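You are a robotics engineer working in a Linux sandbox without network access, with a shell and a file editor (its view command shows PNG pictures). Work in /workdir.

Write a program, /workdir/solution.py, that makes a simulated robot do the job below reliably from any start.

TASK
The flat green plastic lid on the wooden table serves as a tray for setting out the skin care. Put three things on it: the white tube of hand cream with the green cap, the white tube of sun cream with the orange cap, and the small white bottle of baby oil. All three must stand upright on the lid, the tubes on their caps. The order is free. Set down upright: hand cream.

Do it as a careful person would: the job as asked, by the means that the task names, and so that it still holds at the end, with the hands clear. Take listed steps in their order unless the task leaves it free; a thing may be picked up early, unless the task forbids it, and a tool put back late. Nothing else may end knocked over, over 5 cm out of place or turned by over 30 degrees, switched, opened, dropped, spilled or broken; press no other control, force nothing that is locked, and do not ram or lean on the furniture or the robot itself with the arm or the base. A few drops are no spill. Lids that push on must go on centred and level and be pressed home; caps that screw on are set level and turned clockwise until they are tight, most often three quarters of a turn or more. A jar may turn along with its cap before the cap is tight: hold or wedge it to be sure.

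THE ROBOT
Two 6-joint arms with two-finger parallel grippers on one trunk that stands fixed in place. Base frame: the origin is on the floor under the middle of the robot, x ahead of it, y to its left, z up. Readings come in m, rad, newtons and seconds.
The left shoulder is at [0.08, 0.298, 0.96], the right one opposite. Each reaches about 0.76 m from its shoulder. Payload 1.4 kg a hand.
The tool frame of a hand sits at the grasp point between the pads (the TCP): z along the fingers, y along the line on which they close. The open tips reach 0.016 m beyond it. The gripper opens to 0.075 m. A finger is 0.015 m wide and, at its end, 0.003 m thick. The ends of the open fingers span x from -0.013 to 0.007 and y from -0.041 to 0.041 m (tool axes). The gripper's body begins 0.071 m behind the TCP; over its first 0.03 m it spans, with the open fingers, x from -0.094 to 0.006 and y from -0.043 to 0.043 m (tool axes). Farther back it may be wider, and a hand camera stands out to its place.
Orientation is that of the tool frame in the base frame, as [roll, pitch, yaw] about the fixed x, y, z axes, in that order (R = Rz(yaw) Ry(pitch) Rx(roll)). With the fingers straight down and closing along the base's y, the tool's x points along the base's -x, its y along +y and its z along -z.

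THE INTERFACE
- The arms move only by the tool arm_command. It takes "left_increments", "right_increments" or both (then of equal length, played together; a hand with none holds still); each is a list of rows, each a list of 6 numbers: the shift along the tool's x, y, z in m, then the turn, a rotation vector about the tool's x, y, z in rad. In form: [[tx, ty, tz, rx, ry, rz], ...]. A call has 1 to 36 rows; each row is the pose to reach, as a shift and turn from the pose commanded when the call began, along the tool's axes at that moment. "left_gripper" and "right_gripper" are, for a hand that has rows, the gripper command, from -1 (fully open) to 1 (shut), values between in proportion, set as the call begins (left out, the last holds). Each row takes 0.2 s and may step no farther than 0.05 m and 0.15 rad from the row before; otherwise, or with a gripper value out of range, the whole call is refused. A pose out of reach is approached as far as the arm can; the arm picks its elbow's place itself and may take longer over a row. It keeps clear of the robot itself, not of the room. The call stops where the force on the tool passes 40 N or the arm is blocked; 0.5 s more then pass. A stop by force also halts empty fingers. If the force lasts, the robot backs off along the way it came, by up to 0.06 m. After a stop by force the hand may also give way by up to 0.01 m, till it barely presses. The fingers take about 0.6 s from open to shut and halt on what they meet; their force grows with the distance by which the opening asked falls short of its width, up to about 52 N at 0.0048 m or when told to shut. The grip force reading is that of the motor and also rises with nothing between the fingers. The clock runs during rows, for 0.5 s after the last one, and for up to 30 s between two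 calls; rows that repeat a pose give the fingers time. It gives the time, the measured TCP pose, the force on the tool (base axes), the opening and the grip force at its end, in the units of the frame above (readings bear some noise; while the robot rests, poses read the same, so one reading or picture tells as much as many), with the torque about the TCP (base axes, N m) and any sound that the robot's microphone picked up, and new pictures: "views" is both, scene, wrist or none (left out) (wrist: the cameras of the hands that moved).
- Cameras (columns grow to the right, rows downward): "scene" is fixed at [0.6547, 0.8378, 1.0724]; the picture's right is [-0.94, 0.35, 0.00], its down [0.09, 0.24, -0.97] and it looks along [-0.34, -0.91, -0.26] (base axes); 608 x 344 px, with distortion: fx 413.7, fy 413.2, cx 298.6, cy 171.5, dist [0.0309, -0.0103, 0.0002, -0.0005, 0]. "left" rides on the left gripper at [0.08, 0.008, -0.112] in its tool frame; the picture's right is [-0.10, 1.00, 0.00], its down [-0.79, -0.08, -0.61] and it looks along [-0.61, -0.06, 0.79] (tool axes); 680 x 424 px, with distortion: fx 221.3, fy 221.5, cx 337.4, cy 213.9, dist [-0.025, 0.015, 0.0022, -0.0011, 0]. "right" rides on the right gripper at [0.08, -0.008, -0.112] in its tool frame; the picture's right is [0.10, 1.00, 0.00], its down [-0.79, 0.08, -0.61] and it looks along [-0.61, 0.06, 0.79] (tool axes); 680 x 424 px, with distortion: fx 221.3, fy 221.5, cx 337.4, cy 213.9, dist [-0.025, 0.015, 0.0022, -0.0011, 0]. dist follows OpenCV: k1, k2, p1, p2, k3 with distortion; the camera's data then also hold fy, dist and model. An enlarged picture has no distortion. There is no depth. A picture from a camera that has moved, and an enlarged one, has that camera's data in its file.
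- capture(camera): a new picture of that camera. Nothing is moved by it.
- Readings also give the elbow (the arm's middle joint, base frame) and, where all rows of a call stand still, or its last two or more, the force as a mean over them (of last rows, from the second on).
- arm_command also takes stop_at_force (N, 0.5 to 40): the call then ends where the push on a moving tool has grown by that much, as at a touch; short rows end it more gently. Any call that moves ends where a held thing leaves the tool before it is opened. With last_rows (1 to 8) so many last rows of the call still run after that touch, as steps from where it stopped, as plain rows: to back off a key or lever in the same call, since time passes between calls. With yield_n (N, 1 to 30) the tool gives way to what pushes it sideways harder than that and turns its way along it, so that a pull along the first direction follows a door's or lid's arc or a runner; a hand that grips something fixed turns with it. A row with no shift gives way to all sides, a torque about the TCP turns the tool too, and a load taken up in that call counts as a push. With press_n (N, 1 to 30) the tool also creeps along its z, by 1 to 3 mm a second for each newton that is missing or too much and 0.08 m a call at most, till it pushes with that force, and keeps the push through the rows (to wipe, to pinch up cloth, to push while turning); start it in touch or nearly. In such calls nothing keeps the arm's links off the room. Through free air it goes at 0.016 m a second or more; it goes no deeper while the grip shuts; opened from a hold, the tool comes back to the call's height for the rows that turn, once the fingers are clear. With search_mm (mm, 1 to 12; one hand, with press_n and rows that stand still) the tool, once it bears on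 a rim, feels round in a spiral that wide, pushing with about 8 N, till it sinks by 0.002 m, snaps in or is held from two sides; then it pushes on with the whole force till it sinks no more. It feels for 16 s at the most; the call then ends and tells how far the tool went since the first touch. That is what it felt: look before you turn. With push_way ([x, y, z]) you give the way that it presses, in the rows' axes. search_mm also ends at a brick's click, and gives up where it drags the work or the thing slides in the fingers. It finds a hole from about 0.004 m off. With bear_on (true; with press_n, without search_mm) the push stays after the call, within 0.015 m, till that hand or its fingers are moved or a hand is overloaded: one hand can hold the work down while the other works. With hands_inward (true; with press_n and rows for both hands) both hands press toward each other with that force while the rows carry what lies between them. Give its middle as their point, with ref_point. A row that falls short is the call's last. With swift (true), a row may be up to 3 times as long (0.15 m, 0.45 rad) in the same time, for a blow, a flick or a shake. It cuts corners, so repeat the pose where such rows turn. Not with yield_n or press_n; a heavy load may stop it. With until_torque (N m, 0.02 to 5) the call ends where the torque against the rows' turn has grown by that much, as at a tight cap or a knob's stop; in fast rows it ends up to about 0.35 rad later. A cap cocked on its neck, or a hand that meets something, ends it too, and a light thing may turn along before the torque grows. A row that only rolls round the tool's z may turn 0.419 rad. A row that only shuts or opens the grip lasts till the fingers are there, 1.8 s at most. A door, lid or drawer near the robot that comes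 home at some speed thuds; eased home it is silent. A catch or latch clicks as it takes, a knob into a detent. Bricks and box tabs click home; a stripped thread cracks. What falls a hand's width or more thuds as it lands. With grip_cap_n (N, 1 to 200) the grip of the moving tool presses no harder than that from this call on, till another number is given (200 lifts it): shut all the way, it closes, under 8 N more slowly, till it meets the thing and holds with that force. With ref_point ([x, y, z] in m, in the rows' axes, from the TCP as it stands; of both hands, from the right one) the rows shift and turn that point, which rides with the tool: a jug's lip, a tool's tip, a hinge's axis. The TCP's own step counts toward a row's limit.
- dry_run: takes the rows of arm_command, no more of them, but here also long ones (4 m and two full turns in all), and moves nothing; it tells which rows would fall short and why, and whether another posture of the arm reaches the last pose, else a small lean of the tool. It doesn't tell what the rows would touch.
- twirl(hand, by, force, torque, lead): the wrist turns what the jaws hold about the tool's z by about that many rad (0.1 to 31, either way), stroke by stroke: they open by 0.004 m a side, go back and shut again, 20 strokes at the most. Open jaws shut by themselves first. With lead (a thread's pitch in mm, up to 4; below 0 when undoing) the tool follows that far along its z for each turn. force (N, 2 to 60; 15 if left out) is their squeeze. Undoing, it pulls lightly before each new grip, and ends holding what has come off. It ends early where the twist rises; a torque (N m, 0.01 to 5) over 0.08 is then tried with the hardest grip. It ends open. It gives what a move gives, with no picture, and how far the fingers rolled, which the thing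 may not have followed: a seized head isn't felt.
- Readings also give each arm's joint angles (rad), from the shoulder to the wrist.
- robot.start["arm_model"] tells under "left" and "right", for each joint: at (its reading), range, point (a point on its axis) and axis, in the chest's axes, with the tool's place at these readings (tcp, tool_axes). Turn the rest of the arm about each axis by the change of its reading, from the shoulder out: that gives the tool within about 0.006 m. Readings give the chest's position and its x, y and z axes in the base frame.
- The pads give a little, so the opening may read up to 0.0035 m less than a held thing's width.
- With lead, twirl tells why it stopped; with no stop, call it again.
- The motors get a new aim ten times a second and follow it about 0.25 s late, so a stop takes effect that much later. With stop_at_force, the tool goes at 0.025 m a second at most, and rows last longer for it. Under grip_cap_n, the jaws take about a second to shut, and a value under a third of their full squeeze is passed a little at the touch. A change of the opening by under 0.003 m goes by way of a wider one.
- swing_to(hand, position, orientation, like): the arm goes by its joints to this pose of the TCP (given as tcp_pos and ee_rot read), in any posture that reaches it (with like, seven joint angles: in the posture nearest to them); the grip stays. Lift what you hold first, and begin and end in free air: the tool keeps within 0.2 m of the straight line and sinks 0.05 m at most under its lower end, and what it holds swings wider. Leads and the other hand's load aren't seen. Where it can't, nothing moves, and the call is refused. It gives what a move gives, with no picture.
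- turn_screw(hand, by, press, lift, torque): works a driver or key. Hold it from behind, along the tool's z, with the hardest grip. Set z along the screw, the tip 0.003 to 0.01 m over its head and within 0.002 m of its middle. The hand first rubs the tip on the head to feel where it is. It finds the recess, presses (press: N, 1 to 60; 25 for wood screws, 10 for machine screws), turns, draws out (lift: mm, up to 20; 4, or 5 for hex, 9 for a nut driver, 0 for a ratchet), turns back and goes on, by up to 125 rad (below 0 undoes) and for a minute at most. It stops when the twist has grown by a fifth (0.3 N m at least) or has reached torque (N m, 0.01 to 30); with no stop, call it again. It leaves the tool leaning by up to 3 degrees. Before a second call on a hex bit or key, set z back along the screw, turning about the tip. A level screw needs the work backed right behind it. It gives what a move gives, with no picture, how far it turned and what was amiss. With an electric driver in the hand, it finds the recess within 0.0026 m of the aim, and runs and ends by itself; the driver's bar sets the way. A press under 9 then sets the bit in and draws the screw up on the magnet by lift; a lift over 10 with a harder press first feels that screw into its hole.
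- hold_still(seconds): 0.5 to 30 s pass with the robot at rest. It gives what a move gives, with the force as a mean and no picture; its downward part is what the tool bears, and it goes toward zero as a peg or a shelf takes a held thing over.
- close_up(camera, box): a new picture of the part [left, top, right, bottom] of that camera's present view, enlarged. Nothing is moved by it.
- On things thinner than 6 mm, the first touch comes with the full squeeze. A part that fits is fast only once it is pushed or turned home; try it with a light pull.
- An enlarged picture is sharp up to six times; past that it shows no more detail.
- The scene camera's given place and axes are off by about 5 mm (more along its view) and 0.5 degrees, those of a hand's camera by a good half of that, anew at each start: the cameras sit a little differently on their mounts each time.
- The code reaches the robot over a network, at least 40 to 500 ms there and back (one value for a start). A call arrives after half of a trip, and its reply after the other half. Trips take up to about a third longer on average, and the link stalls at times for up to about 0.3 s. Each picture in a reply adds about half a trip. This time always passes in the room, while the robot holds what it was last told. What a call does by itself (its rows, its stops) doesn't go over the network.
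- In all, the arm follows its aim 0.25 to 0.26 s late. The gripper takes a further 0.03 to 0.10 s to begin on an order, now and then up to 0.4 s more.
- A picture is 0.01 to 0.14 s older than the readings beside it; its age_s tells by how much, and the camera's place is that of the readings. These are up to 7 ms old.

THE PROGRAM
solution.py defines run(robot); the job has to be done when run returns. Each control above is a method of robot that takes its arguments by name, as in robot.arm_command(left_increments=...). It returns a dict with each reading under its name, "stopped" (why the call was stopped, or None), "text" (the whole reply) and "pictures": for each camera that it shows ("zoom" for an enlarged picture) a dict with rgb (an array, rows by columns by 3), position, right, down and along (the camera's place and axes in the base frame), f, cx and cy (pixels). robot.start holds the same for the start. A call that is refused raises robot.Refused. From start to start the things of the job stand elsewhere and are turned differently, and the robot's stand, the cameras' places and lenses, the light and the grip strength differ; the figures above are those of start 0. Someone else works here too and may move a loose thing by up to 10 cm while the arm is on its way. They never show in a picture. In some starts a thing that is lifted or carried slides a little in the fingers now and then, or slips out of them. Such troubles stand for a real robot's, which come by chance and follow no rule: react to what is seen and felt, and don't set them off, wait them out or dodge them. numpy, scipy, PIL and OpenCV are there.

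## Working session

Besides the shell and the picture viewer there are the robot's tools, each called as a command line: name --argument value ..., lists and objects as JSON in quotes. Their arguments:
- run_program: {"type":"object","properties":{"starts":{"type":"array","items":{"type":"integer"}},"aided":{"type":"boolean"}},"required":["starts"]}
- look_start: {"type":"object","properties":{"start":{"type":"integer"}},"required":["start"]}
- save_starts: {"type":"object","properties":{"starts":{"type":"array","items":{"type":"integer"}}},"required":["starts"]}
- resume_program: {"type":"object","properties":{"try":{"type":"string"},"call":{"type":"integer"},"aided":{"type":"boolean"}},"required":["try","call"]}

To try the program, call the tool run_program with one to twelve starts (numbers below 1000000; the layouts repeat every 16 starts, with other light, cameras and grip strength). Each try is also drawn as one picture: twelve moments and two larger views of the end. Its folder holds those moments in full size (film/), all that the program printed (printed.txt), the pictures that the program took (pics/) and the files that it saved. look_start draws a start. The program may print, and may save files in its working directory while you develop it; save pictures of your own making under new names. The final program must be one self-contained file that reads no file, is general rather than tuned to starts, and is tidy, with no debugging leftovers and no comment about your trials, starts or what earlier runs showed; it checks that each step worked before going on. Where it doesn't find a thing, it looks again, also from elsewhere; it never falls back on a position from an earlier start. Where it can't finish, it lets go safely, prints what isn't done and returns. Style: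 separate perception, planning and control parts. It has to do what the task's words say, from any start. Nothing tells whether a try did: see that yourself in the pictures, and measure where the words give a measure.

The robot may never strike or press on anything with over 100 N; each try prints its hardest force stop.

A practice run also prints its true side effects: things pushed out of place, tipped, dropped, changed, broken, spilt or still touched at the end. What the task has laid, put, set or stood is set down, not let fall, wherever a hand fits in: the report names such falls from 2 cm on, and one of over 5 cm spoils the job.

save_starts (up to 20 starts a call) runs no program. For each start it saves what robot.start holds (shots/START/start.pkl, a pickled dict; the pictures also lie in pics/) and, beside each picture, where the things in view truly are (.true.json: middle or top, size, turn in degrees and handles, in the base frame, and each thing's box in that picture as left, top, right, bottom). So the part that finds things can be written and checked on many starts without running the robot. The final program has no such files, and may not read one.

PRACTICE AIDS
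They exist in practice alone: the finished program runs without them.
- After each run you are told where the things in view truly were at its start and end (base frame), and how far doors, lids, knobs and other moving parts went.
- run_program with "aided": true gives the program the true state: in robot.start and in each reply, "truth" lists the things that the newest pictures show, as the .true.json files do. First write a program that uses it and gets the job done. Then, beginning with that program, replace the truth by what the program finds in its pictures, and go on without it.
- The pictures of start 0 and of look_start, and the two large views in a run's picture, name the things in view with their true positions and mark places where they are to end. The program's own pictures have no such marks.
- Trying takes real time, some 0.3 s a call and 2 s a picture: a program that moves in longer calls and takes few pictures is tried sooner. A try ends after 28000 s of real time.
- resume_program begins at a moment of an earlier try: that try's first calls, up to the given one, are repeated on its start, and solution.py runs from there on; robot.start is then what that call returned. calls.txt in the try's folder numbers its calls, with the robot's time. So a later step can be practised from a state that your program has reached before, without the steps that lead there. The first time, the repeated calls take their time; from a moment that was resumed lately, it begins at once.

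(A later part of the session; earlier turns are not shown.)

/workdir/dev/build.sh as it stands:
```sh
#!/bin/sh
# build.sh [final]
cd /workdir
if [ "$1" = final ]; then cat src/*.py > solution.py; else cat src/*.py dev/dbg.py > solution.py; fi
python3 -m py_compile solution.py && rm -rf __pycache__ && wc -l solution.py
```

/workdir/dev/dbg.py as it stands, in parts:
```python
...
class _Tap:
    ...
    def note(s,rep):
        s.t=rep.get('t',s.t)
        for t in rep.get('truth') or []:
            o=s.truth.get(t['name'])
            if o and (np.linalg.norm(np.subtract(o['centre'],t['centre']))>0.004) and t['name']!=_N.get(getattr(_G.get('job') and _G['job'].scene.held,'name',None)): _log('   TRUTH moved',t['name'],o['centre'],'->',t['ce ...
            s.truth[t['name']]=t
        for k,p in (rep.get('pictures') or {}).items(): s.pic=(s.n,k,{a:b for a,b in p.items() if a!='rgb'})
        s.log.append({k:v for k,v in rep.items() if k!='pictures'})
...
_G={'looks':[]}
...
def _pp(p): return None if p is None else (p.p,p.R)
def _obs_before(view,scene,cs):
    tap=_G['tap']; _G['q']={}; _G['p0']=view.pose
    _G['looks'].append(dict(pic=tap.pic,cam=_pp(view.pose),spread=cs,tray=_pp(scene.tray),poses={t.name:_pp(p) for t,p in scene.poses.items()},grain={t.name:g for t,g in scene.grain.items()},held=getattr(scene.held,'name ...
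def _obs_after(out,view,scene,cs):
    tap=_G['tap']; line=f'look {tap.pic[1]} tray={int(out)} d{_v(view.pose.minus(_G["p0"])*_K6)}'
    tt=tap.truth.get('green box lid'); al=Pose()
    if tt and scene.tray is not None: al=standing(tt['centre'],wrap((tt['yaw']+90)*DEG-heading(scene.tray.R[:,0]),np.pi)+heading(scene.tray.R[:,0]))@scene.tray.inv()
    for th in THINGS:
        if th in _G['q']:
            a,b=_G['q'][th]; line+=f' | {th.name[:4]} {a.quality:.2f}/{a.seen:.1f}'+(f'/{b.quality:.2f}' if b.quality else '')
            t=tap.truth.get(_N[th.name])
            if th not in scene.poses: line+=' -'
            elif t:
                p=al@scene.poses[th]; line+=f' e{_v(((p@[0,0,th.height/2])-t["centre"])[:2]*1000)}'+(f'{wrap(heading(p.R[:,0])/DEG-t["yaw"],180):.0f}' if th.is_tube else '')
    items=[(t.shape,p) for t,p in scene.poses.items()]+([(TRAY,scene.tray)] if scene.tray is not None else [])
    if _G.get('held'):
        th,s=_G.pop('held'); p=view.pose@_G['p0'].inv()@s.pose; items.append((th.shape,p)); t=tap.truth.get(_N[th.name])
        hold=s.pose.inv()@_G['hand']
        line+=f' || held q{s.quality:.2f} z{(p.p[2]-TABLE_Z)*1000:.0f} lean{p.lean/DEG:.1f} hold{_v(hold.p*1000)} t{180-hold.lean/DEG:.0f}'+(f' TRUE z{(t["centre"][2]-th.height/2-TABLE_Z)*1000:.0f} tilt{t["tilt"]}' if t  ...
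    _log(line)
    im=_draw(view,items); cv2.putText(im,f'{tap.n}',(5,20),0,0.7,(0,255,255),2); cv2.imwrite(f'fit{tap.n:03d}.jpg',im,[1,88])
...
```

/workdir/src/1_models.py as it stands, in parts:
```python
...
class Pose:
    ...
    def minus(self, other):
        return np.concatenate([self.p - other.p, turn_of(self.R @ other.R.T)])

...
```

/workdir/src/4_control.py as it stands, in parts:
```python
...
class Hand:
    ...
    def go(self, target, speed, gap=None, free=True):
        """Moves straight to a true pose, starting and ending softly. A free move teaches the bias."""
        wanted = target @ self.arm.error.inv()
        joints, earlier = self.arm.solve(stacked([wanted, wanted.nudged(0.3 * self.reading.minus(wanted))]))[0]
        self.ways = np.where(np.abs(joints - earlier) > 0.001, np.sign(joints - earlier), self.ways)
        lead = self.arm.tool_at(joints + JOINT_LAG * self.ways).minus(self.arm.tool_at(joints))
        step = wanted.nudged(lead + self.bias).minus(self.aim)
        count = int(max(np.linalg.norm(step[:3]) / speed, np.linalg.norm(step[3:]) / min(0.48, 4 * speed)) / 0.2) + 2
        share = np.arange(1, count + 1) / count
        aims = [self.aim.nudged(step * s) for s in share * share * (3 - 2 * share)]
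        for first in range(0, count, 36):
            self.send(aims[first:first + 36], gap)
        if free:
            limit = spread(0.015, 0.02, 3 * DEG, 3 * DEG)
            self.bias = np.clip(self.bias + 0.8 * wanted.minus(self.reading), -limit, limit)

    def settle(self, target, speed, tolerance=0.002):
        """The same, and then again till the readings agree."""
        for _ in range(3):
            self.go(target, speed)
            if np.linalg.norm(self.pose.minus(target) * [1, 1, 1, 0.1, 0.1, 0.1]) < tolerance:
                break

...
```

```bash
cd /workdir && cut -c1-230 runs/008_start0/log.txt
```

```text
  0    0.0 finger offsets [[np.float64(-0.00475)], [np.float64(-0.00025)]]
  0    0.0 look left tray=1 d[-0 -0 0 0 -0 -0] | hand 0.00/0.0/1.18 e[1 1]10 | sun  0.00/0.0/1.11 e[-1 -0]18 | baby 0.00/0.0/0.96 e[1 -1]
  0    0.0 == survey
  1    2.5   go r [300 -405 1040] az0 t20 miss[2.9 -0.9 2.2 -0.7 -0.8 -0.1] bias[-2 1 -2] gap74.8
  2    4.3   go l [290 195 1090] az5 t25 miss[-1.2 0.9 2.2 -0.3 -0.3 0.1] bias[1 -1 -2] gap75.1
  3    4.3 look left tray=1 d[-6 6 2 0 3 2] | hand 1.03/1.0 e[1 2]1 | sun  1.07/1.0 e[1 1]5 | baby 0.67/1.0/0.67 e[1 0]
  4    7.1   go l [300 405 1040] az0 t20 miss[1.6 -0.0 -2.7 0.2 0.4 -0.2] bias[-0 -1 0] gap75.1
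  5    9.4   go r [290 -195 1090] az35 t25 miss[-2.1 1.7 -2.8 0.3 1.2 -0.1] bias[-1 -1 0] gap74.8
  6    9.4 look right tray=1 d[-13 0 6 2 -3 -0] | hand 1.10/1.0 e[1 -2]0 | sun  0.96/1.0 e[-0 2]4 | baby 0.65/1.0 e[1 0]
  9    9.4 == reach_for baby oil left out(0.05, 0.05) gap0.075
 10   12.9   go r [300 -405 1040] az0 t20 miss[0.2 -2.6 0.3 -0.3 -0.1 0.2] bias[-1 1 0] gap74.8
 11   15.3   go l [286 320 950] az36 t35 miss[-1.5 -0.5 0.5 -0.0 -0.4 0.0] bias[1 -0 0] gap75.1
 12   15.3 look left tray=1 d[4 -0 -2 0 0 -1] | hand -0.00/0.0 e[1 -2]0 | sun  -0.00/0.0 e[-0 2]4 | baby 0.75/1.0/0.75 e[0 1]
 13   17.5   go l [298 329 887] az36 t35 miss[-0.9 0.3 -1.9 -0.0 0.4 -0.2] bias[2 -1 2] gap75.1
 14   17.5 look left tray=1 d[0 -1 1 -0 -0 -0] | hand -0.00/0.0 e[1 -2]0 | sun  -0.00/0.0 e[-0 2]4 | baby 0.78/1.0/0.78 e[1 1]
 15   20.6   go l [338 359 837] az36 t35 miss[5.5 -0.1 3.3 0.0 -0.6 0.3] bias[-3 -0 -1] gap75.1
 16   21.9   go l [338 359 837] az36 t35 miss[-3.3 -0.4 -0.9 -0.1 0.3 0.1] bias[-0 -0 -0] gap75.1
 17   22.9   go l [338 359 837] az36 t35 miss[1.6 -0.1 0.0 0.1 0.0 -0.3] bias[-1 -0 -0] gap75.1
 18   22.9 look left tray=1 d[-0 -2 1 -1 0 -0] | hand -0.00/0.0 e[1 -2]0 | sun  -0.00/0.0 e[-0 2]4 | baby 0.73/0.8/0.73 e[1 2]
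 19   24.7   go l [339 360 837] az36 t35 miss[-3.5 0.5 -3.0 0.1 0.7 0.1] bias[1 -0 2] gap75.1
 20   26.3   go l [339 360 837] az36 t35 miss[2.8 1.4 3.7 0.3 -0.6 0.1] bias[-1 -2 -1] gap75.1
 21   27.7   go l [339 360 837] az36 t35 miss[-2.5 0.7 -3.4 -0.1 0.3 0.5] bias[1 -2 2] gap75.1
 22   27.7 look left tray=1 d[-1 -0 1 0 0 -0] | hand -0.00/0.0 e[1 -2]0 | sun  -0.00/0.0 e[-0 2]4 | baby 0.73/0.8/0.72 e[-1 1]
 22   27.7 == take
 23   31.2   gap 0 -> 0.0474
 24   33.3    TRUTH moved lid [0.344, 0.358, 0.88] -> [0.341, 0.358, 0.916] -166.0 1
 24   33.3   go l [336 360 872] az36 t35 miss[-3.5 -1.6 -0.1 -0.1 0.8 -0.0] bias[4 -1 2] gap47.4
 24   33.3 == carry
 25   33.3 look left tray=1 d[-0 0 -1 0 0 0] | hand -0.00/0.0 e[1 -2]0 | sun  -0.00/0.0 e[-0 2]4 || held q0.69 z36 lean1.2 hold[-6 -5 82] t35 TRUE z35 tilt1
 26   37.4    TRUTH moved lid [0.341, 0.358, 0.916] -> [0.592, 0.331, 0.912] 161.0 3
 26   37.4   go l [587 335 872] az4 t35 miss[-2.2 -1.1 -6.2 -0.4 0.9 -0.4] bias[5 -0 7] gap47.4
 27   37.4 look left tray=1 d[-5 -4 -2 -1 -0 1] | hand -0.00/0.0 e[1 -2]0 | sun  -0.00/0.0 e[-0 2]4 || held q0.86 z30 lean2.5 hold[-6 -5 81] t35 TRUE z31 tilt3
 27   37.4 == set_down
 28   39.3    TRUTH moved lid [0.592, 0.331, 0.912] -> [0.596, 0.334, 0.9] 160.0 1
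 28   39.3   go l [587 335 854] az4 t35 miss[-1.9 -0.9 -2.0 -0.1 0.4 0.1] bias[7 1 9] gap47.4
 29   40.5    TRUTH moved lid [0.596, 0.334, 0.9] -> [0.6, 0.335, 0.901] 160.0 0
 29   40.5   go l [587 335 854] az4 t35 miss[2.4 1.6 -0.2 0.3 -0.2 0.0] bias[5 -1 9] gap47.4
 30   41.8    TRUTH moved lid [0.6, 0.335, 0.901] -> [0.596, 0.334, 0.896] 160.0 1
 30   41.8   go l [587 335 854] az4 t35 miss[-2.8 -1.3 -4.7 0.1 0.6 -0.1] bias[7 0 13] gap47.4
 31   41.8 look left tray=1 d[-1 0 -1 -0 0 -0] | hand -0.00/0.0 e[1 -2]0 | sun  -0.00/0.0 e[-0 2]4 || held q0.87 z14 lean0.9 hold[-6 -5 81] t35 TRUE z15 tilt1
 32   43.7   go l [581 334 840] az4 t35 miss[1.9 0.0 5.1 0.0 -0.4 -0.0] bias[7 0 13] gap47.4
 32   43.7 == let_go
 33   45.4   gap 0.075 -> 0.0749
 34   48.2   go l [533 331 896] az4 t36 miss[6.3 -0.7 9.9 -0.2 -2.2 0.0] bias[2 1 4] gap74.9
 35   48.2 look left tray=1 d[1 1 -1 -0 -0 -0] | hand -0.00/0.0 e[1 -2]0 | sun  -0.00/0.0 e[-0 2]4 | baby 0.93/1.0 e[-1 -0]
 36   50.3   go l [518 330 950] az4 t36 miss[2.9 0.4 3.0 -0.2 -0.4 0.2] bias[0 1 2] gap74.9
 37   50.3 == reach_for hand cream left out(0.05, 0.05) gap0.06
 38   53.8   go l [415 -11 950] az-13 t35 miss[-0.0 1.4 2.3 0.3 -0.1 -0.2] bias[0 -0 0] gap59.7
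 39   53.8 look left tray=1 d[3 10 2 2 -1 -0] | hand 1.02/1.0 e[1 -0]0 | sun  -0.00/0.0 e[-0 2]4 | baby 0.64/0.5 e[-1 -0]
 40   56.1   go l [430 -13 895] az-13 t35 miss[-0.3 0.5 0.7 0.5 0.0 -0.2] bias[1 -1 -0] gap59.7
 41   56.1 look left tray=1 d[-1 0 -1 0 -0 -0] | hand 1.01/1.0 e[0 0]0 | sun  -0.00/0.0 e[-0 2]4 | baby 0.00/0.1 e[-1 -0]
 42   59.3   go l [478 -24 845] az-13 t35 miss[0.8 -0.6 1.1 -0.4 -0.2 -0.1] bias[0 -0 -1] gap59.7
 43   59.3 look left tray=1 d[-1 2 1 -0 0 -0] | hand 1.02/1.0 e[-0 1]-2 | sun  -0.00/0.0 e[-0 2]4 | baby -0.00/0.0 e[-1 -0]
 43   59.3 == take
 44   63.0   gap 0 -> 0.0223
 45   65.0   go l [477 -24 884] az-14 t35 miss[-1.0 1.7 -6.3 0.8 1.0 0.1] bias[1 -2 4] gap22.3
 46   66.1   go l [477 -24 884] az-14 t35 miss[-2.0 1.7 -4.0 0.2 0.2 0.1] bias[2 -3 7] gap22.3
 46   66.1 == carry
 47   66.1 look left tray=1 d[-1 0 -0 -0 0 -0] | sun  -0.00/0.0 e[-0 2]4 | baby -0.00/0.0 e[-1 -0] || held q0.91 z31 lean1.3 hold[-4 1 95] t35 TRUE z32 tilt1
 48   69.4   go l [590 128 885] az-18 t35 miss[0.0 -1.0 4.0 -0.4 -0.2 0.1] bias[2 -2 4] gap22.3
 49   69.4 look left tray=1 d[-2 -5 1 -2 1 0] | sun  -0.00/0.0 e[-0 2]4 | baby -0.00/0.0 e[-1 -0] || held q0.96 z44 lean2.4 hold[-3 1 94] t35 TRUE z44 tilt3
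 49   69.4 == set_down
 50   71.6   go l [591 128 867] az-18 t35 miss[-1.9 0.1 -1.9 -0.3 0.4 -0.1] bias[4 -2 5] gap22.3
 51   72.9   go l [591 128 867] az-18 t35 miss[3.0 0.0 1.4 0.2 -0.5 0.3] bias[1 -2 4] gap22.3
 52   74.0   go l [591 128 867] az-18 t35 miss[-0.4 0.9 -2.4 0.0 0.2 -0.1] bias[2 -3 6] gap22.3
 53   74.0 look left tray=1 d[-1 0 -1 -0 0 -0] | sun  -0.00/0.0 e[-0 2]4 | baby -0.00/0.0 e[-1 -0] || held q0.98 z16 lean0.7 hold[-4 1 94] t35 TRUE z16 tilt1
 54   76.2   go l [587 129 853] az-18 t35 miss[2.0 -1.3 6.6 -0.3 -0.6 -0.1] bias[2 -3 6] gap22.3
 54   76.2 == let_go
 55   77.8   gap 0.06 -> 0.0604
 56   80.7   go l [541 144 909] az-19 t36 miss[2.4 -1.1 2.7 -0.1 -0.6 0.0] bias[-0 -2 4] gap60.4
 57   80.7 look left tray=1 d[1 -1 -1 0 -0 0] | hand 0.99/1.0 e[-1 1]-0 | sun  -0.00/0.0 e[-0 2]4 | baby 0.00/0.4 e[-1 -0]
 58   82.7   go l [527 149 951] az-19 t36 miss[0.2 -0.8 2.9 -0.2 -0.0 -0.1] bias[-0 -2 1] gap60.4
 61   82.7 == reach_for sun cream left out(0.05, 0.05) gap0.06
 62   89.7   go l [377 176 950] az-112 t35 miss[-0.5 -4.1 2.2 -0.8 -0.1 0.2] bias[0 2 -0] gap60.4
 63   89.7 look left tray=1 d[-12 -6 -1 -1 3 -1] | hand -0.00/0.0 e[-1 1]-0 | sun  1.00/1.0 e[4 4]-3 | baby -0.00/0.0 e[-1 -0]
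 64   91.8   go l [381 161 895] az-119 t35 miss[-1.0 1.5 -1.8 0.5 0.0 0.1] bias[1 1 1] gap60.4
 65   91.8 look left tray=1 d[-1 1 0 -0 0 0] | hand -0.00/0.0 e[-1 1]-0 | sun  0.92/1.0 e[5 4]-2 | baby -0.00/0.0 e[-1 -0]
 66   95.0   go l [358 117 845] az-119 t35 miss[0.5 1.7 -0.6 0.6 -0.4 -0.3] bias[0 -1 2] gap60.4
 67   96.1   go l [358 117 845] az-119 t35 miss[-0.3 -0.5 -1.0 -0.4 0.2 -0.1] bias[1 -0 2] gap60.4
 68   96.1 look left tray=1 d[-0 5 -1 0 0 0] | hand -0.00/0.0 e[-1 1]-0 | sun  0.95/0.9 e[6 2]-1 | baby -0.00/0.0 e[-1 -0]
 69   97.9   go l [359 115 845] az-117 t35 miss[-0.6 1.2 0.4 0.1 0.3 -0.1] bias[1 -1 2] gap60.4
 70   97.9 look left tray=1 d[-0 2 -1 0 0 0] | hand -0.00/0.0 e[-1 1]-0 | sun  0.97/1.0 e[5 3]-1 | baby -0.00/0.0 e[-1 -0]
 70   97.9 == take
 71  101.9   gap 0 -> 0.0208
 72  104.0   go l [359 119 882] az-117 t35 miss[1.8 -0.8 0.3 0.4 -0.4 -0.2] bias[-0 -1 2] gap20.6
 72  104.0 == carry
 73  104.0 look left tray=1 d[-1 -0 0 -0 0 -0] | hand -0.00/0.0 e[-1 1]-0 | baby -0.00/0.0 e[-1 -0] || held q0.73 z35 lean1.4 hold[7 2 95] t35 TRUE z36 tilt1
 74  109.7   go l [550 213 885] az-29 t35 miss[-0.8 1.1 -1.1 -0.2 0.2 0.3] bias[0 -2 3] gap20.6
 75  111.2   go l [610 213 885] az-29 t35 miss[-2.3 -0.7 -0.5 -0.3 0.7 0.2] bias[2 -1 3] gap20.6
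 76  111.2 look left tray=1 d[-1 10 3 2 1 0] | hand 1.20/1.0 e[-1 2]0 | baby 0.36/0.5 e[-1 -0] || held q1.02 z36 lean2.5 hold[9 2 96] t35 TRUE z32 tilt5
 76  111.2 == set_down
 77  113.2   go l [608 213 869] az-29 t35 miss[-0.8 -0.6 -1.8 0.3 0.2 -0.1] bias[3 -1 5] gap20.5
 78  114.3   go l [608 213 869] az-29 t35 miss[-0.8 -0.7 -1.6 0.2 0.2 -0.1] bias[3 -0 6] gap20.5
 79  115.3   go l [608 213 869] az-29 t35 miss[0.2 -0.4 -1.6 -0.2 -0.2 0.1] bias[3 0 7] gap20.5
 80  115.3 look left tray=1 d[-1 2 -1 0 0 0] | hand 1.17/0.9 e[-2 3]1 | baby 0.00/0.3 e[-1 -0] || held q1.04 z18 lean0.3 hold[10 2 96] t35 TRUE z14 tilt2
 81  118.0   go l [607 217 855] az-29 t35 miss[6.8 -2.5 8.9 -0.6 -1.8 -0.1] bias[3 0 7] gap20.5
 81  118.0 == let_go
 82  119.8   gap 0.06 -> 0.0597
 83  122.9   go l [570 238 914] az-29 t37 miss[2.8 1.0 3.5 -0.4 -0.4 0.2] bias[1 -1 4] gap59.7
 84  122.9 look left tray=1 d[1 -4 -0 -0 -0 0] | hand 1.17/0.8 e[-1 2]1 | sun  0.94/1.0 e[-2 1]-0 | baby 0.59/0.7 e[-2 1]
 85  125.0   go l [557 246 951] az-29 t37 miss[2.0 -1.2 3.3 -0.1 -0.5 -0.0] bias[-0 0 2] gap59.7
 86  127.6   go l [300 405 1040] az0 t20 miss[-1.3 0.1 4.4 0.4 -0.7 -0.3] bias[1 0 -2] gap59.7
 86  127.6 END cpu 12.105173419 [[-4.8, -4.5, -4.5, -3.3, -2.8], [-0.2, -0.8]]
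```

View /workdir/runs/008_start0/film.png

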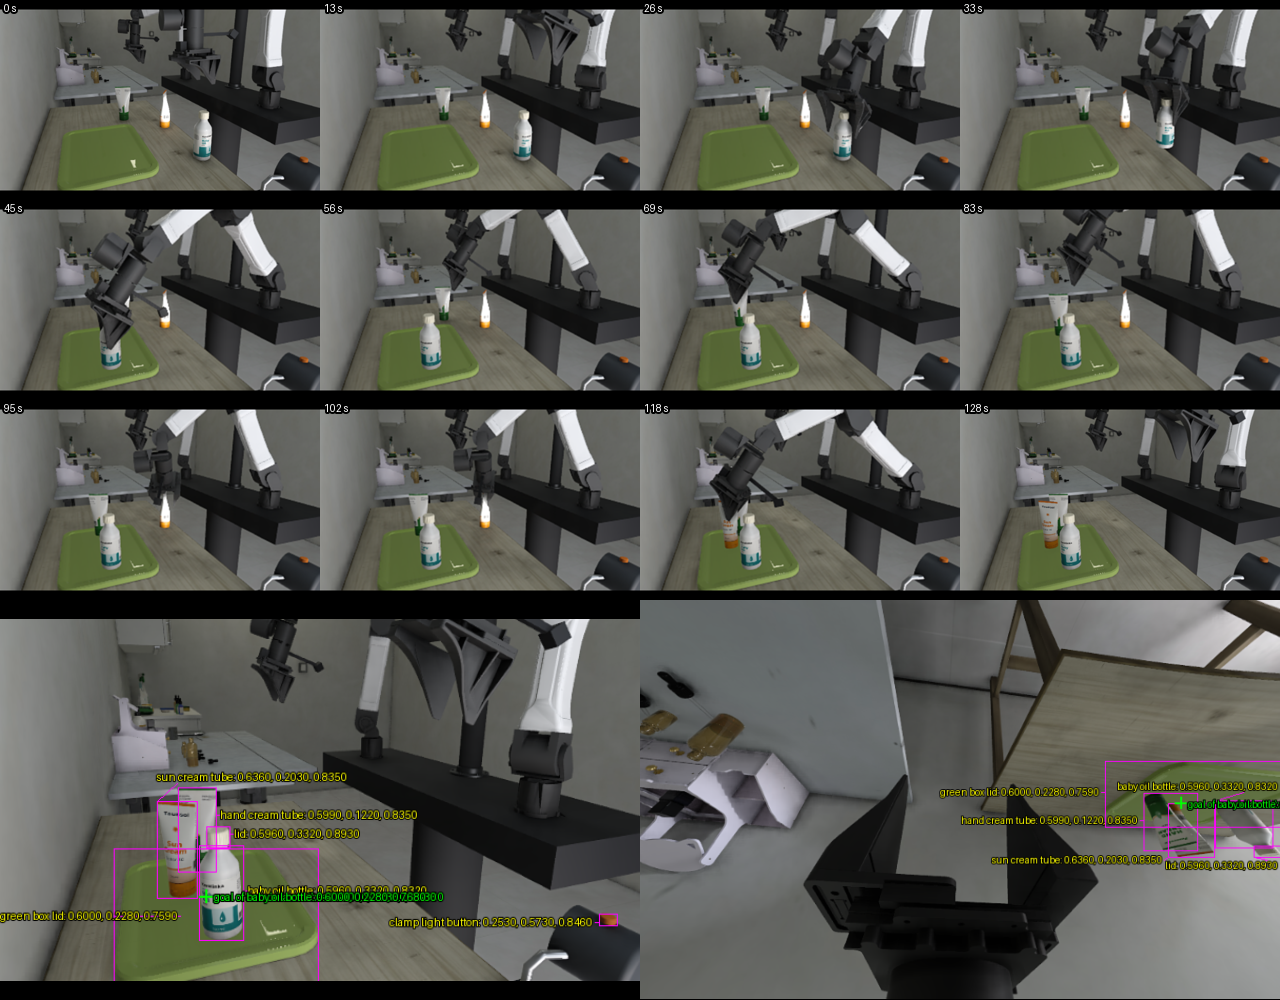

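```bash
cd /workdir && python3 - <<'EOF'
p='src/4_control.py'; s=open(p).read()
s=s.replace("self.bias + 0.8 * wanted.minus(self.reading)","self.bias + 0.5 * wanted.minus(self.reading)")
s=s.replace("tolerance=0.002):","tolerance=0.003):")
open(p,'w').write(s)
p='dev/dbg.py'; s=open(p).read()
s=s.replace("if o and (np","if o and t['name']!='lid' and (np")
s=s.replace("        if th in _G['q']:\n","        if th in _G['q'] and (_G['q'][th][0].seen>0.3 or _G['q'][th][1].quality):\n")
s=s.replace("def _obs_before(view,scene,cs):\n    tap=_G['tap'];","def _obs_before(view,scene,cs):\n    tap=_G['tap']\n    if tap.n==0: tap.pic=(0,'scene',{a:b for a,b in tap.start['pictures']['scene'].items() if a!='rgb'})\n    pass;")
open(p,'w').write(s)
EOF
dev/build.sh
```

```text
1321 solution.py
```

run_program --starts '[1,2,3,4,5,6,7,8]' --aided true

```text
start 1: the program ran to its end; ended at 130 s after 122 calls; force stops 0; side effects: none; picture: runs/009_start1/film.png
truly, at the start (base frame, m): hand cream tube middle [0.539, -0.168, 0.822], turned 155.0 degrees; green box lid middle [0.65, 0.133, 0.759], turned -90.0 degrees; sun cream tube middle [0.459, 0.127, 0.822], turned 167.0 degrees; baby oil bottle middle [0.388, 0.264, 0.818], turned -134.0 degrees; lid middle [0.388, 0.264, 0.879], turned -134.0 degrees; clamp light button middle [0.303, 0.523, 0.846], slid to -0.0 (shut 0.0, open 0.003)
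truly, at the end (base frame, m): hand cream tube middle [0.631, 0.033, 0.835], turned -152.0 degrees; green box lid middle [0.65, 0.133, 0.759], turned -90.0 degrees; sun cream tube middle [0.614, 0.129, 0.835], turned 162.0 degrees; baby oil bottle middle [0.652, 0.239, 0.832], turned -118.0 degrees; lid middle [0.652, 0.239, 0.893], turned -118.0 degrees
truly, parts that move: clamp light button slides from 0 (shut) to 3 (open) mm: -0 at the start, -0 to -0 on the way, -0 at the end
Looking again: the hand cream or its neighbours aren't as they were.
Looking again: the hand cream or its neighbours aren't as they were.

start 2: the program ran to its end; ended at 117 s after 79 calls; force stops 0; side effects: none; picture: runs/009_start2/film.png
truly, at the start (base frame, m): hand cream tube middle [0.639, -0.046, 0.822], turned 99.0 degrees; green box lid middle [0.7, 0.205, 0.759], turned -90.0 degrees; sun cream tube middle [0.459, 0.159, 0.822], turned -69.0 degrees; baby oil bottle middle [0.472, 0.291, 0.818], turned 129.0 degrees; lid middle [0.472, 0.291, 0.879], turned 129.0 degrees; clamp light button middle [0.353, 0.523, 0.846], slid to -0.0 (shut 0.0, open 0.003)
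truly, at the end (base frame, m): hand cream tube middle [0.707, 0.101, 0.835], turned 163.0 degrees; green box lid middle [0.7, 0.205, 0.759], turned -90.0 degrees; sun cream tube middle [0.711, 0.205, 0.835], turned -10.0 degrees; baby oil bottle middle [0.681, 0.311, 0.832], turned 132.0 degrees; lid middle [0.681, 0.311, 0.893], turned 132.0 degrees
truly, parts that move: clamp light button slides from 0 (shut) to 3 (open) mm: -0 at the start, -0 to -0 on the way, -0 at the end

start 3: the program ran to its end; ended at 145 s after 72 calls; force stops 0; side effects: none; picture: runs/009_start3/film.png
truly, at the start (base frame, m): hand cream tube middle [0.424, -0.137, 0.822], turned -15.0 degrees; green box lid middle [0.65, 0.113, 0.759], turned -90.0 degrees; sun cream tube middle [0.427, 0.083, 0.822], turned 50.0 degrees; baby oil bottle middle [0.454, 0.3, 0.818], turned 116.0 degrees; lid middle [0.454, 0.3, 0.879], turned 116.0 degrees; clamp light button middle [0.303, 0.523, 0.846], slid to -0.0 (shut 0.0, open 0.003)
truly, at the end (base frame, m): hand cream tube middle [0.656, 0.011, 0.835], turned 25.0 degrees; green box lid middle [0.65, 0.113, 0.759], turned -90.0 degrees; sun cream tube middle [0.612, 0.111, 0.835], turned -16.0 degrees; baby oil bottle middle [0.655, 0.215, 0.832], turned 103.0 degrees; lid middle [0.655, 0.215, 0.893], turned 103.0 degrees
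truly, parts that move: clamp light button slides from 0 (shut) to 3 (open) mm: -0 at the start, -0 to -0 on the way, -0 at the end

start 4: the program ran to its end; ended at 127 s after 74 calls; force stops 0; side effects: none; picture: runs/009_start4/film.png
truly, at the start (base frame, m): hand cream tube middle [0.455, -0.144, 0.822], turned -153.0 degrees; green box lid middle [0.604, 0.07, 0.759], turned -90.0 degrees; sun cream tube middle [0.393, -0.046, 0.822], turned 75.0 degrees; baby oil bottle middle [0.392, 0.04, 0.818], turned -130.0 degrees; lid middle [0.392, 0.04, 0.879], turned -130.0 degrees
truly, at the end (base frame, m): hand cream tube middle [0.611, -0.03, 0.835], turned -155.0 degrees; green box lid middle [0.604, 0.07, 0.759], turned -90.0 degrees; sun cream tube middle [0.561, -0.015, 0.835], turned 147.0 degrees; baby oil bottle middle [0.612, 0.177, 0.832], turned -82.0 degrees; lid middle [0.612, 0.177, 0.893], turned -82.0 degrees
truly, parts that move: clamp light button slides from 0 (shut) to 3 (open) mm: -0 at the start, -0 to -0 on the way, -0 at the end

start 5: the program ran to its end; ended at 132 s after 78 calls; force stops 0; side effects: none; picture: runs/009_start5/film.png
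truly, at the start (base frame, m): hand cream tube middle [0.39, -0.255, 0.822], turned -24.0 degrees; green box lid middle [0.65, -0.071, 0.759], turned -90.0 degrees; sun cream tube middle [0.432, -0.164, 0.822], turned 15.0 degrees; baby oil bottle middle [0.414, 0.021, 0.818], turned -71.0 degrees; lid middle [0.414, 0.021, 0.879], turned -71.0 degrees
truly, at the end (base frame, m): hand cream tube middle [0.659, -0.174, 0.835], turned 5.0 degrees; green box lid middle [0.65, -0.071, 0.759], turned -90.0 degrees; sun cream tube middle [0.636, -0.065, 0.835], turned 22.0 degrees; baby oil bottle middle [0.652, 0.034, 0.832], turned -56.0 degrees
truly, parts that move: clamp light button slides from 0 (shut) to 3 (open) mm: -0 at the start, -0 to -0 on the way, -0 at the end
Looking again: the hand cream or its neighbours aren't as they were.

start 6: the program ran to its end; ended at 142 s after 78 calls; force stops 0; side effects: none; picture: runs/009_start6/film.png
truly, at the start (base frame, m): hand cream tube middle [0.386, -0.015, 0.822], turned 66.0 degrees; green box lid middle [0.6, 0.232, 0.759], turned -90.0 degrees; sun cream tube middle [0.422, 0.136, 0.822], turned 76.0 degrees; baby oil bottle middle [0.406, 0.411, 0.818], turned -108.0 degrees; lid middle [0.406, 0.411, 0.879], turned -108.0 degrees
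truly, at the end (base frame, m): hand cream tube middle [0.588, 0.136, 0.835], turned 40.0 degrees; green box lid middle [0.6, 0.232, 0.759], turned -90.0 degrees; sun cream tube middle [0.62, 0.232, 0.835], turned 167.0 degrees; baby oil bottle middle [0.602, 0.336, 0.832], turned -123.0 degrees; lid middle [0.602, 0.336, 0.893], turned -123.0 degrees
truly, parts that move: clamp light button slides from 0 (shut) to 3 (open) mm: -0 at the start, -0 to -0 on the way, -0 at the end

start 7: the program ran to its end; ended at 123 s after 79 calls; force stops 0; side effects: none; picture: runs/009_start7/film.png
truly, at the start (base frame, m): hand cream tube middle [0.476, -0.141, 0.822], turned 150.0 degrees; green box lid middle [0.65, 0.027, 0.759], turned -90.0 degrees; sun cream tube middle [0.43, 0.017, 0.822], turned -147.0 degrees; baby oil bottle middle [0.473, 0.105, 0.818], turned 14.0 degrees; lid middle [0.473, 0.105, 0.879], turned 14.0 degrees; clamp light button middle [0.303, 0.573, 0.846], slid to -0.0 (shut 0.0, open 0.003)
truly, at the end (base frame, m): hand cream tube middle [0.655, -0.075, 0.835], turned -166.0 degrees; green box lid middle [0.65, 0.027, 0.759], turned -90.0 degrees; sun cream tube middle [0.657, 0.032, 0.835], turned -154.0 degrees; baby oil bottle middle [0.648, 0.133, 0.832], turned 48.0 degrees
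truly, parts that move: clamp light button slides from 0 (shut) to 3 (open) mm: -0 at the start, -0 to -0 on the way, -0 at the end

start 8: the program ran to its end; ended at 180 s after 93 calls; force stops 0; side effects: none; picture: runs/009_start8/film.png
truly, at the start (base frame, m): hand cream tube middle [0.504, -0.143, 0.822], turned 2.0 degrees; green box lid middle [0.712, 0.12, 0.759], turned -90.0 degrees; sun cream tube middle [0.436, 0.134, 0.822], turned 90.0 degrees; baby oil bottle middle [0.405, 0.215, 0.818], turned -178.0 degrees; lid middle [0.405, 0.215, 0.879], turned -178.0 degrees
truly, at the end (base frame, m): hand cream tube middle [0.672, 0.02, 0.835], turned 27.0 degrees; green box lid middle [0.712, 0.12, 0.759], turned -90.0 degrees; sun cream tube middle [0.674, 0.114, 0.835], turned 161.0 degrees; baby oil bottle middle [0.716, 0.224, 0.832], turned -142.0 degrees
truly, parts that move: clamp light button slides from 0 (shut) to 3 (open) mm: -0 at the start, -0 to -0 on the way, -0 at the end
Looking again: the left hand fell short: stopped in row 7 (left hand): the held thing left the tool; the commanded pose is now the measured one.
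```

```bash
cd /workdir; grep -H -E "TRUTH|SETBACK|SOUND|!!|held quality" runs/009_*/log.txt | cut -c5-220; echo; grep -n -B14 -A14 "left the tool" runs/009_start8/log.txt | cut -c1-200; echo; sed -n '/take/,$p' runs/009_start4/log.txt | tail -26 | cut -c1-220
```

```text
/009_start1/log.txt: 53   75.4 SETBACK the hand cream or its neighbours aren't as they were
/009_start1/log.txt: 54   75.4    !! dry_run None ['right hand would fall short: row 1, 2, 3 (row 1: the arm would meet the other arm; short by 0.113 m and 0.279 rad; no clear posture reaches the last pose from here)
/009_start1/log.txt: 55   75.4    !! dry_run None ['right hand would fall short: row 1, 2, 3 (row 1: the arm would meet the other arm; short by 0.109 m and 0.244 rad; no clear posture reaches the last pose from here)
/009_start1/log.txt: 56   75.4    !! dry_run None ['right hand would fall short: row 1, 2, 3 (row 1: the arm would meet the other arm; short by 0.128 m and 0.332 rad; no clear posture reaches the last pose from here)
/009_start1/log.txt: 57   75.4    !! dry_run None ['right hand would fall short: row 1, 2, 3 (row 1: the arm would meet the other arm; short by 0.101 m and 0.209 rad; no clear posture reaches the last pose from here)
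/009_start1/log.txt: 58   75.4    !! dry_run None ['right hand would fall short: row 1, 2, 3 (row 1: the arm would meet the other arm; short by 0.124 m and 0.314 rad; no clear posture reaches the last pose from here)
/009_start1/log.txt: 59   75.4    !! dry_run None ['right hand would fall short: row 1, 2, 3 (row 1: the arm would meet the other arm; short by 0.096 m and 0.209 rad; no clear posture reaches the last pose from here;
/009_start1/log.txt: 60   75.4    !! dry_run None ['right hand would fall short: row 1, 2, 3 (row 1: the arm would meet the other arm; short by 0.116 m and 0.279 rad; no clear posture reaches the last pose from here)
/009_start1/log.txt: 61   75.4    !! dry_run None ['right hand would fall short: row 1, 2, 3 (row 1: the arm would meet the other arm; short by 0.093 m and 0.192 rad; no clear posture reaches the last pose from here;
/009_start1/log.txt: 62   75.4    !! dry_run None ['right hand would fall short: row 1, 2, 3 (row 1: the arm would meet the other arm; short by 0.086 m and 0.157 rad; no clear posture reaches the last pose from here;
/009_start1/log.txt: 63   75.4    !! dry_run None ['right hand would fall short: row 1, 2, 3 (row 1: the arm would meet the other arm; short by 0.141 m and 0.401 rad; no clear posture reaches the last pose from here)
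/009_start1/log.txt: 64   75.4    !! dry_run None ['right hand would fall short: row 1, 2, 3 (row 1: the arm would meet the other arm; short by 0.136 m and 0.367 rad; no clear posture reaches the last pose from here)
/009_start1/log.txt: 65   75.4    !! dry_run None ['right hand would fall short: row 1, 2, 3 (row 1: the arm would meet the other arm; short by 0.127 m and 0.314 rad; no clear posture reaches the last pose from here)
/009_start1/log.txt: 66   75.4    !! dry_run None ['right hand would fall short: row 1, 2, 3 (row 1: the arm would meet the other arm; short by 0.078 m and 0.175 rad; no clear posture reaches the last pose from here;
/009_start1/log.txt: 67   75.4    !! dry_run None ['right hand would fall short: row 1, 2, 3 (row 1: the arm would meet the other arm; short by 0.075 m and 0.14 rad; no clear posture reaches the last pose from here; 
/009_start1/log.txt: 68   75.4    !! dry_run None ['right hand would fall short: row 1, 2, 3 (row 1: the arm would meet the other arm; short by 0.092 m and 0.192 rad; no clear posture reaches the last pose from here;
/009_start1/log.txt: 69   75.4    !! dry_run None ['right hand would fall short: row 1, 2, 3 (row 1: the arm would meet the other arm; short by 0.068 m and 0.105 rad; no clear posture reaches the last pose from here;
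/009_start1/log.txt: 70   75.4    !! dry_run None ['right hand would fall short: row 1, 2, 3 (row 1: the arm would meet the other arm; short by 0.106 m and 0.227 rad; no clear posture reaches the last pose from here;
/009_start1/log.txt: 71   75.4    !! dry_run None ['right hand would fall short: row 1, 2, 3 (row 1: the arm would meet the other arm; short by 0.077 m and 0.14 rad; no clear posture reaches the last pose from here; 
/009_start1/log.txt: 72   75.4    !! dry_run None ['right hand would fall short: row 1, 2, 3 (row 1: the arm would meet the other arm; short by 0.153 m and 0.454 rad; no clear posture reaches the last pose from here)
/009_start1/log.txt: 73   75.4    !! dry_run None ['right hand would fall short: row 1, 2, 3 (row 1: the arm would meet the other arm; short by 0.148 m and 0.419 rad; no clear posture reaches the last pose from here)
/009_start1/log.txt: 74   75.4    !! dry_run None ['right hand would fall short: row 1, 2, 3 (row 1: the arm would meet the other arm; short by 0.138 m and 0.384 rad; no clear posture reaches the last pose from here)
/009_start1/log.txt: 75   75.4    !! dry_run None ['right hand would fall short: row 1, 2, 3 (row 1: the arm would meet the other arm; short by 0.117 m and 0.297 rad; no clear posture reaches the last pose from here;
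/009_start1/log.txt: 76   75.4    !! dry_run None ['right hand would fall short: row 1, 2, 3 (row 1: the arm would meet the other arm; short by 0.056 m and 0.105 rad; no clear posture reaches the last pose from here;
/009_start1/log.txt: 77   75.4    !! dry_run None ['right hand would fall short: row 1, 2, 3 (row 1: the arm would meet the other arm; short by 0.059 m and 0.087 rad; no clear posture reaches the last pose from here;
/009_start1/log.txt: 78   75.4    !! dry_run None ['right hand would fall short: row 1, 2, 3 (row 1: the arm would meet the other arm; short by 0.055 m and 0.105 rad; no clear posture reaches the last pose from here;
/009_start1/log.txt: 79   75.4    !! dry_run None ['right hand would fall short: row 1, 2, 3 (row 1: the arm would meet the other arm; short by 0.048 m and 0.07 rad; no clear posture reaches the last pose from here; 
/009_start1/log.txt: 80   75.4    !! dry_run None ['right hand would fall short: row 1, 2, 3 (row 1: the arm would meet the other arm; short by 0.126 m and 0.332 rad; no clear posture reaches the last pose from here;
/009_start1/log.txt: 81   75.4    !! dry_run None ['right hand would fall short: row 1, 2, 3 (row 1: the arm would meet the other arm; short by 0.105 m and 0.349 rad; no clear posture reaches the last pose from here)
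/009_start1/log.txt: 82   75.4    !! dry_run None ['right hand would fall short: row 1, 2, 3 (row 1: the arm would meet the other arm; short by 0.037 m and 0.052 rad; no clear posture reaches the last pose from here;
/009_start1/log.txt: 83   75.4    !! dry_run None ['right hand would fall short: row 1, 2, 3 (row 1: the arm would meet the other arm; short by 0.079 m and 0.14 rad; no clear posture reaches the last pose from here; 
/009_start1/log.txt: 84   75.4    !! dry_run None ['right hand would fall short: row 1, 2, 3 (row 1: the arm would meet the other arm; short by 0.093 m and 0.209 rad; no clear posture reaches the last pose from here;
/009_start1/log.txt: 85   75.4    !! dry_run None ['right hand would fall short: row 1, 2, 3 (row 1: the arm would meet the other arm; short by 0.031 m and 0.052 rad; no clear posture reaches the last pose from here;
/009_start1/log.txt: 86   75.4    !! dry_run None ['right hand would fall short: row 1, 2, 3 (row 1: the arm would meet the other arm; short by 0.064 m and 0.087 rad; no clear posture reaches the last pose from here;
/009_start1/log.txt: 87   75.4    !! dry_run None ['right hand would fall short: row 1, 2, 3 (row 1: the arm would meet the other arm; short by 0.03 m and 0.052 rad; no clear posture reaches the last pose from here; 
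/009_start1/log.txt: 88   75.4    !! dry_run None ['right hand would fall short: row 1, 2, 3 (row 1: the arm would meet the other arm; short by 0.021 m and 0.035 rad; no clear posture reaches the last pose from here;
/009_start1/log.txt: 89   75.4    !! dry_run None ['right hand would fall short: row 1, 2, 3 (row 1: the arm would meet the other arm; short by 0.106 m and 0.244 rad; no clear posture reaches the last pose from here;
/009_start1/log.txt: 90   75.4    !! dry_run None ['right hand would fall short: row 1, 2, 3 (row 1: the arm would meet the other arm; short by 0.046 m and 0.052 rad; no clear posture reaches the last pose from here;
/009_start1/log.txt: 91   75.4    !! dry_run None ['right hand would fall short: row 1, 2, 3 (row 1: the arm would meet the other arm; short by 0.01 m and 0.017 rad; no clear posture reaches the last pose from here; 
/009_start1/log.txt: 92   75.4    !! dry_run None ['right hand would fall short: row 1, 2, 3 (row 1: the arm would meet the other arm; short by 0.118 m and 0.314 rad; no clear posture reaches the last pose from here;
/009_start1/log.txt: 98   91.2 SETBACK the hand cream or its neighbours aren't as they were
/009_start4/log.txt: 60  101.1    TRUTH moved sun cream tube [0.393, -0.046, 0.822] -> [0.397, -0.047, 0.822] 75.0 0
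/009_start5/log.txt: 10   15.6 SETBACK the hand cream or its neighbours aren't as they were
/009_start6/log.txt: 53   93.3    !! dry_run None ['left hand would fall short: row 3 (row 3: the arm would meet the other arm; short by 0.009 m and 0.0 rad; no clear posture reaches the last pose from here; it does 
/009_start6/log.txt: 54   93.3    !! dry_run None ['left hand would fall short: row 3 (row 3: the arm would meet the other arm; short by 0.007 m and 0.0 rad; no clear posture reaches the last pose from here; it does 
/009_start6/log.txt: 55   93.3    !! dry_run None ['left hand would fall short: row 3 (row 3: the arm would meet the other arm; short by 0.012 m and 0.0 rad; no clear posture reaches the last pose from here; it does 
/009_start8/log.txt: 19   35.6    !! arm_command stopped in row 7 (left hand): the held thing left the tool; the commanded pose is now the measured one []
/009_start8/log.txt: 19   35.6 SETBACK the left hand fell short: stopped in row 7 (left hand): the held thing left the tool; the commanded pose is now the measured one

6-  3    5.0 look left tray=1 d[7 -11 -1 1 0 -0] | hand 1.06/1.0 e[-0 -1]-2 | sun  0.95/1.0 e[2 -3]-1 | baby 0.00/0.0/0.78 e[2 -3]
7-  4    8.7   go l [300 405 1040] az0 t20 miss[0.9 1.3 -1.5 -0.0 0.2 -0.1] bias[-0 -1 0] gap75.1
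8-  5   11.1   go r [290 -195 1090] az30 t25 miss[0.7 -0.7 -1.6 -0.2 0.5 -0.4] bias[-1 1 0] gap75.2
9-  6   11.1 look right tray=1 d[8 -4 -4 1 1 -2] | hand 1.01/1.0 e[1 -1]-0 | sun  1.04/1.0 e[1 -2]1 | baby 0.65/1.0 e[4 -2]
10- 10   11.1 == reach_for baby oil left out(0.05, 0.05) gap0.075
11- 11   17.2   go r [300 -405 1040] az0 t20 miss[-2.1 3.1 -2.4 0.3 0.5 0.5] bias[0 -1 1] gap75.2
12- 12   20.2   go l [361 250 948] az-39 t50 miss[-0.6 -0.4 -3.1 -0.1 0.6 -0.2] bias[0 -1 2] gap75.1
13- 13   20.2 look left tray=1 d[7 5 -2 -1 1 -0] | hand 1.02/0.9 e[1 -1]2 | sun  0.75/0.7/0.76 e[0 -1]-0 | baby 0.77/0.9/0.77 e[8 -6]
14- 14   23.5   go l [376 237 887] az-39 t50 miss[0.0 0.0 -0.7 -0.2 0.2 0.0] bias[0 -1 2] gap75.1
15- 15   23.5 look left tray=1 d[1 1 -1 -0 0 -0] | hand 0.84/0.8/0.86 e[1 -1]-0 | sun  0.00/0.4/0.78 e[1 -1]90 | baby 0.80/1.0/0.76 e[12 -8]
16- 16   28.1   go l [420 204 837] az-39 t50 miss[-0.2 -0.6 1.5 0.3 -0.1 0.1] bias[0 -0 1] gap75.1
17- 17   28.1 look left tray=1 d[2 1 1 0 0 -0] | hand 0.86/0.6 e[3 -3]-2 | sun  0.00/0.4 e[1 -1]90 | baby 0.65/0.8/0.80 e[8 -4]
18- 17   28.1 == take
19- 18   33.0   gap 0 -> 0.0456
20: 19   35.6    !! arm_command stopped in row 7 (left hand): the held thing left the tool; the commanded pose is now the measured one []
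21: 19   35.6 SETBACK the left hand fell short: stopped in row 7 (left hand): the held thing left the tool; the commanded pose is now the measured one
22- 19   35.6 == let_go
23- 20   37.8   gap 0.075 -> 0.0749
24- 21   41.0   go l [383 235 929] az-38 t50 miss[1.9 0.3 1.5 -0.1 -0.3 0.1] bias[-1 -0 -1] gap74.9
25- 22   41.0 look left tray=1 d[1 -1 -3 -0 -0 -0] | hand 1.03/1.0 e[4 -2]2 | sun  0.88/0.7 e[2 1]0 | baby 0.57/0.8 e[15 -7]
26- 23   43.5   go l [371 245 949] az-38 t50 miss[-0.4 0.0 1.2 0.2 -0.3 0.1] bias[-1 -0 -1] gap74.9
27- 26   43.5 == reach_for baby oil left out(0.05, 0.05) gap0.075
28- 27   47.5   go l [363 249 948] az-39 t50 miss[-1.6 -0.7 -0.7 0.0 -0.1 -0.0] bias[0 0 -1] gap74.9
29- 28   47.5 look left tray=1 d[-0 0 -0 -0 -0 -0] | hand 1.02/1.0 e[4 -2]2 | sun  0.97/0.7 e[2 1]1 | baby 0.64/0.9/0.67 e[17 -8]
30- 29   50.6   go l [376 240 887] az-39 t50 miss[-1.6 0.8 -2.9 0.1 0.4 -0.1] bias[1 -0 0] gap74.9
31- 30   50.6 look left tray=1 d[2 -0 2 0 0 0] | hand 0.89/0.8 e[5 -2]-1 | sun  0.74/0.5/0.71 e[4 -0]3 | baby 0.76/1.0/0.93 e[5 -1]
32- 31   54.5   go l [403 215 837] az-39 t50 miss[2.2 -0.5 0.5 -0.0 0.3 -0.1] bias[-0 0 0] gap74.9
33- 32   54.5 look left tray=1 d[-2 2 2 0 0 -0] | hand 0.87/0.5 e[3 -4]2 | baby 0.75/0.9/0.75 e[9 -3]
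34- 33   57.2   go l [407 213 837] az-39 t50 miss[0.3 -0.3 -0.3 0.3 -0.0 -0.1] bias[-0 0 0] gap74.9
35- 34   57.2 look left tray=1 d[-0 0 0 0 0 -0] | hand 0.85/0.5/0.85 e[2 -5]4 | sun  0.00/0.3/0.51 e[4 -0]3 | baby 0.71/0.8/0.82 e[8 -3]

 55   90.9 look left tray=1 d[1 -5 -2 -1 0 1] | hand 1.12/0.7 e[-1 0]-1 | sun  1.01/1.0 e[0 1]-1
 56   93.3   go l [401 2 895] az-99 t35 miss[2.0 0.2 2.8 -0.2 -0.6 -0.1] bias[-0 -0 1] gap60.0
 57   93.3 look left tray=1 d[1 1 1 0 0 0] | hand 0.97/0.5 e[-1 1]-2 | sun  1.03/1.0 e[0 1]-1
 58   96.7   go l [393 -47 845] az-99 t35 miss[-0.0 0.1 0.5 0.0 -0.2 0.1] bias[-0 -0 1] gap60.0
 59   96.7 look left tray=1 d[2 2 2 1 1 -0] | sun  0.98/1.0 e[0 -0]-2
 59   96.7 == take
 60  101.1    TRUTH moved sun cream tube [0.393, -0.046, 0.822] -> [0.397, -0.047, 0.822] 75.0 0
 60  101.1   gap 0 -> 0.0226
 61  103.2   go l [395 -45 885] az-99 t34 miss[-2.1 2.5 -4.7 0.7 0.5 0.0] bias[1 -1 3] gap22.6
 61  103.2 == carry
 62  103.2 look left tray=1 d[0 -0 -0 0 -0 -0] || held q1.02 z29 lean1.7 hold[9 -2 98] t35 TRUE z32 tilt2
 63  108.1   go l [575 52 888] az-26 t35 miss[-3.6 -0.9 -1.9 0.2 0.5 -0.3] bias[3 -1 4] gap22.6
 64  108.1 look left tray=1 d[2 -1 -1 1 1 -1] | hand 0.00/0.4/0.75 e[20 -26]2 | baby 0.80/0.9/0.86 e[-1 -1] || held q0.91 z33 lean1.8 hold[9 -2 97] t35 TRUE z38 tilt3
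 65  111.2   go l [553 -11 887] az-33 t35 miss[-0.3 1.6 -0.1 0.2 0.2 0.4] bias[3 -2 4] gap20.1
 66  111.2 look left tray=1 d[1 2 -1 0 -0 0] || held q0.95 z33 lean0.8 hold[6 -1 101] t35 TRUE z34 tilt2
 66  111.2 == set_down
 67  113.6   go l [554 -14 874] az-33 t35 miss[-0.3 1.6 -1.7 0.4 0.5 -0.1] bias[3 -2 5] gap20.1
 68  113.6 look left tray=1 d[-0 0 0 0 0 0] || held q0.95 z18 lean1.0 hold[4 -1 102] t34 TRUE z20 tilt2
 69  115.8   go l [554 -13 861] az-33 t34 miss[3.5 -1.7 4.9 -0.9 -0.8 0.0] bias[3 -2 5] gap20.1
 69  115.8 == let_go
 70  117.5   gap 0.06 -> 0.0601
 71  120.4   go l [516 12 916] az-33 t35 miss[1.6 -2.4 1.9 -0.4 -0.7 0.1] bias[2 -1 4] gap60.1
 72  120.4 look left tray=1 d[-0 -1 -0 0 -0 -0] | hand 0.37/0.6/0.81 e[-1 0]-18 | sun  0.96/1.0 e[-0 0]-10 | baby 0.00/0.4 e[-1 -1]
 73  123.1   go l [503 20 951] az-33 t35 miss[2.6 -2.3 2.6 -0.6 -0.5 -0.1] bias[1 -0 3] gap60.1
 74  126.6   go l [300 405 1040] az0 t20 miss[-0.3 -0.8 4.9 -0.2 -0.7 -0.2] bias[1 0 0] gap60.1
 74  126.6 END cpu 14.321095727000001 [[-1.2, -1.2, -1.0, -1.5], [1.0, 0.8, 1.0]]
```

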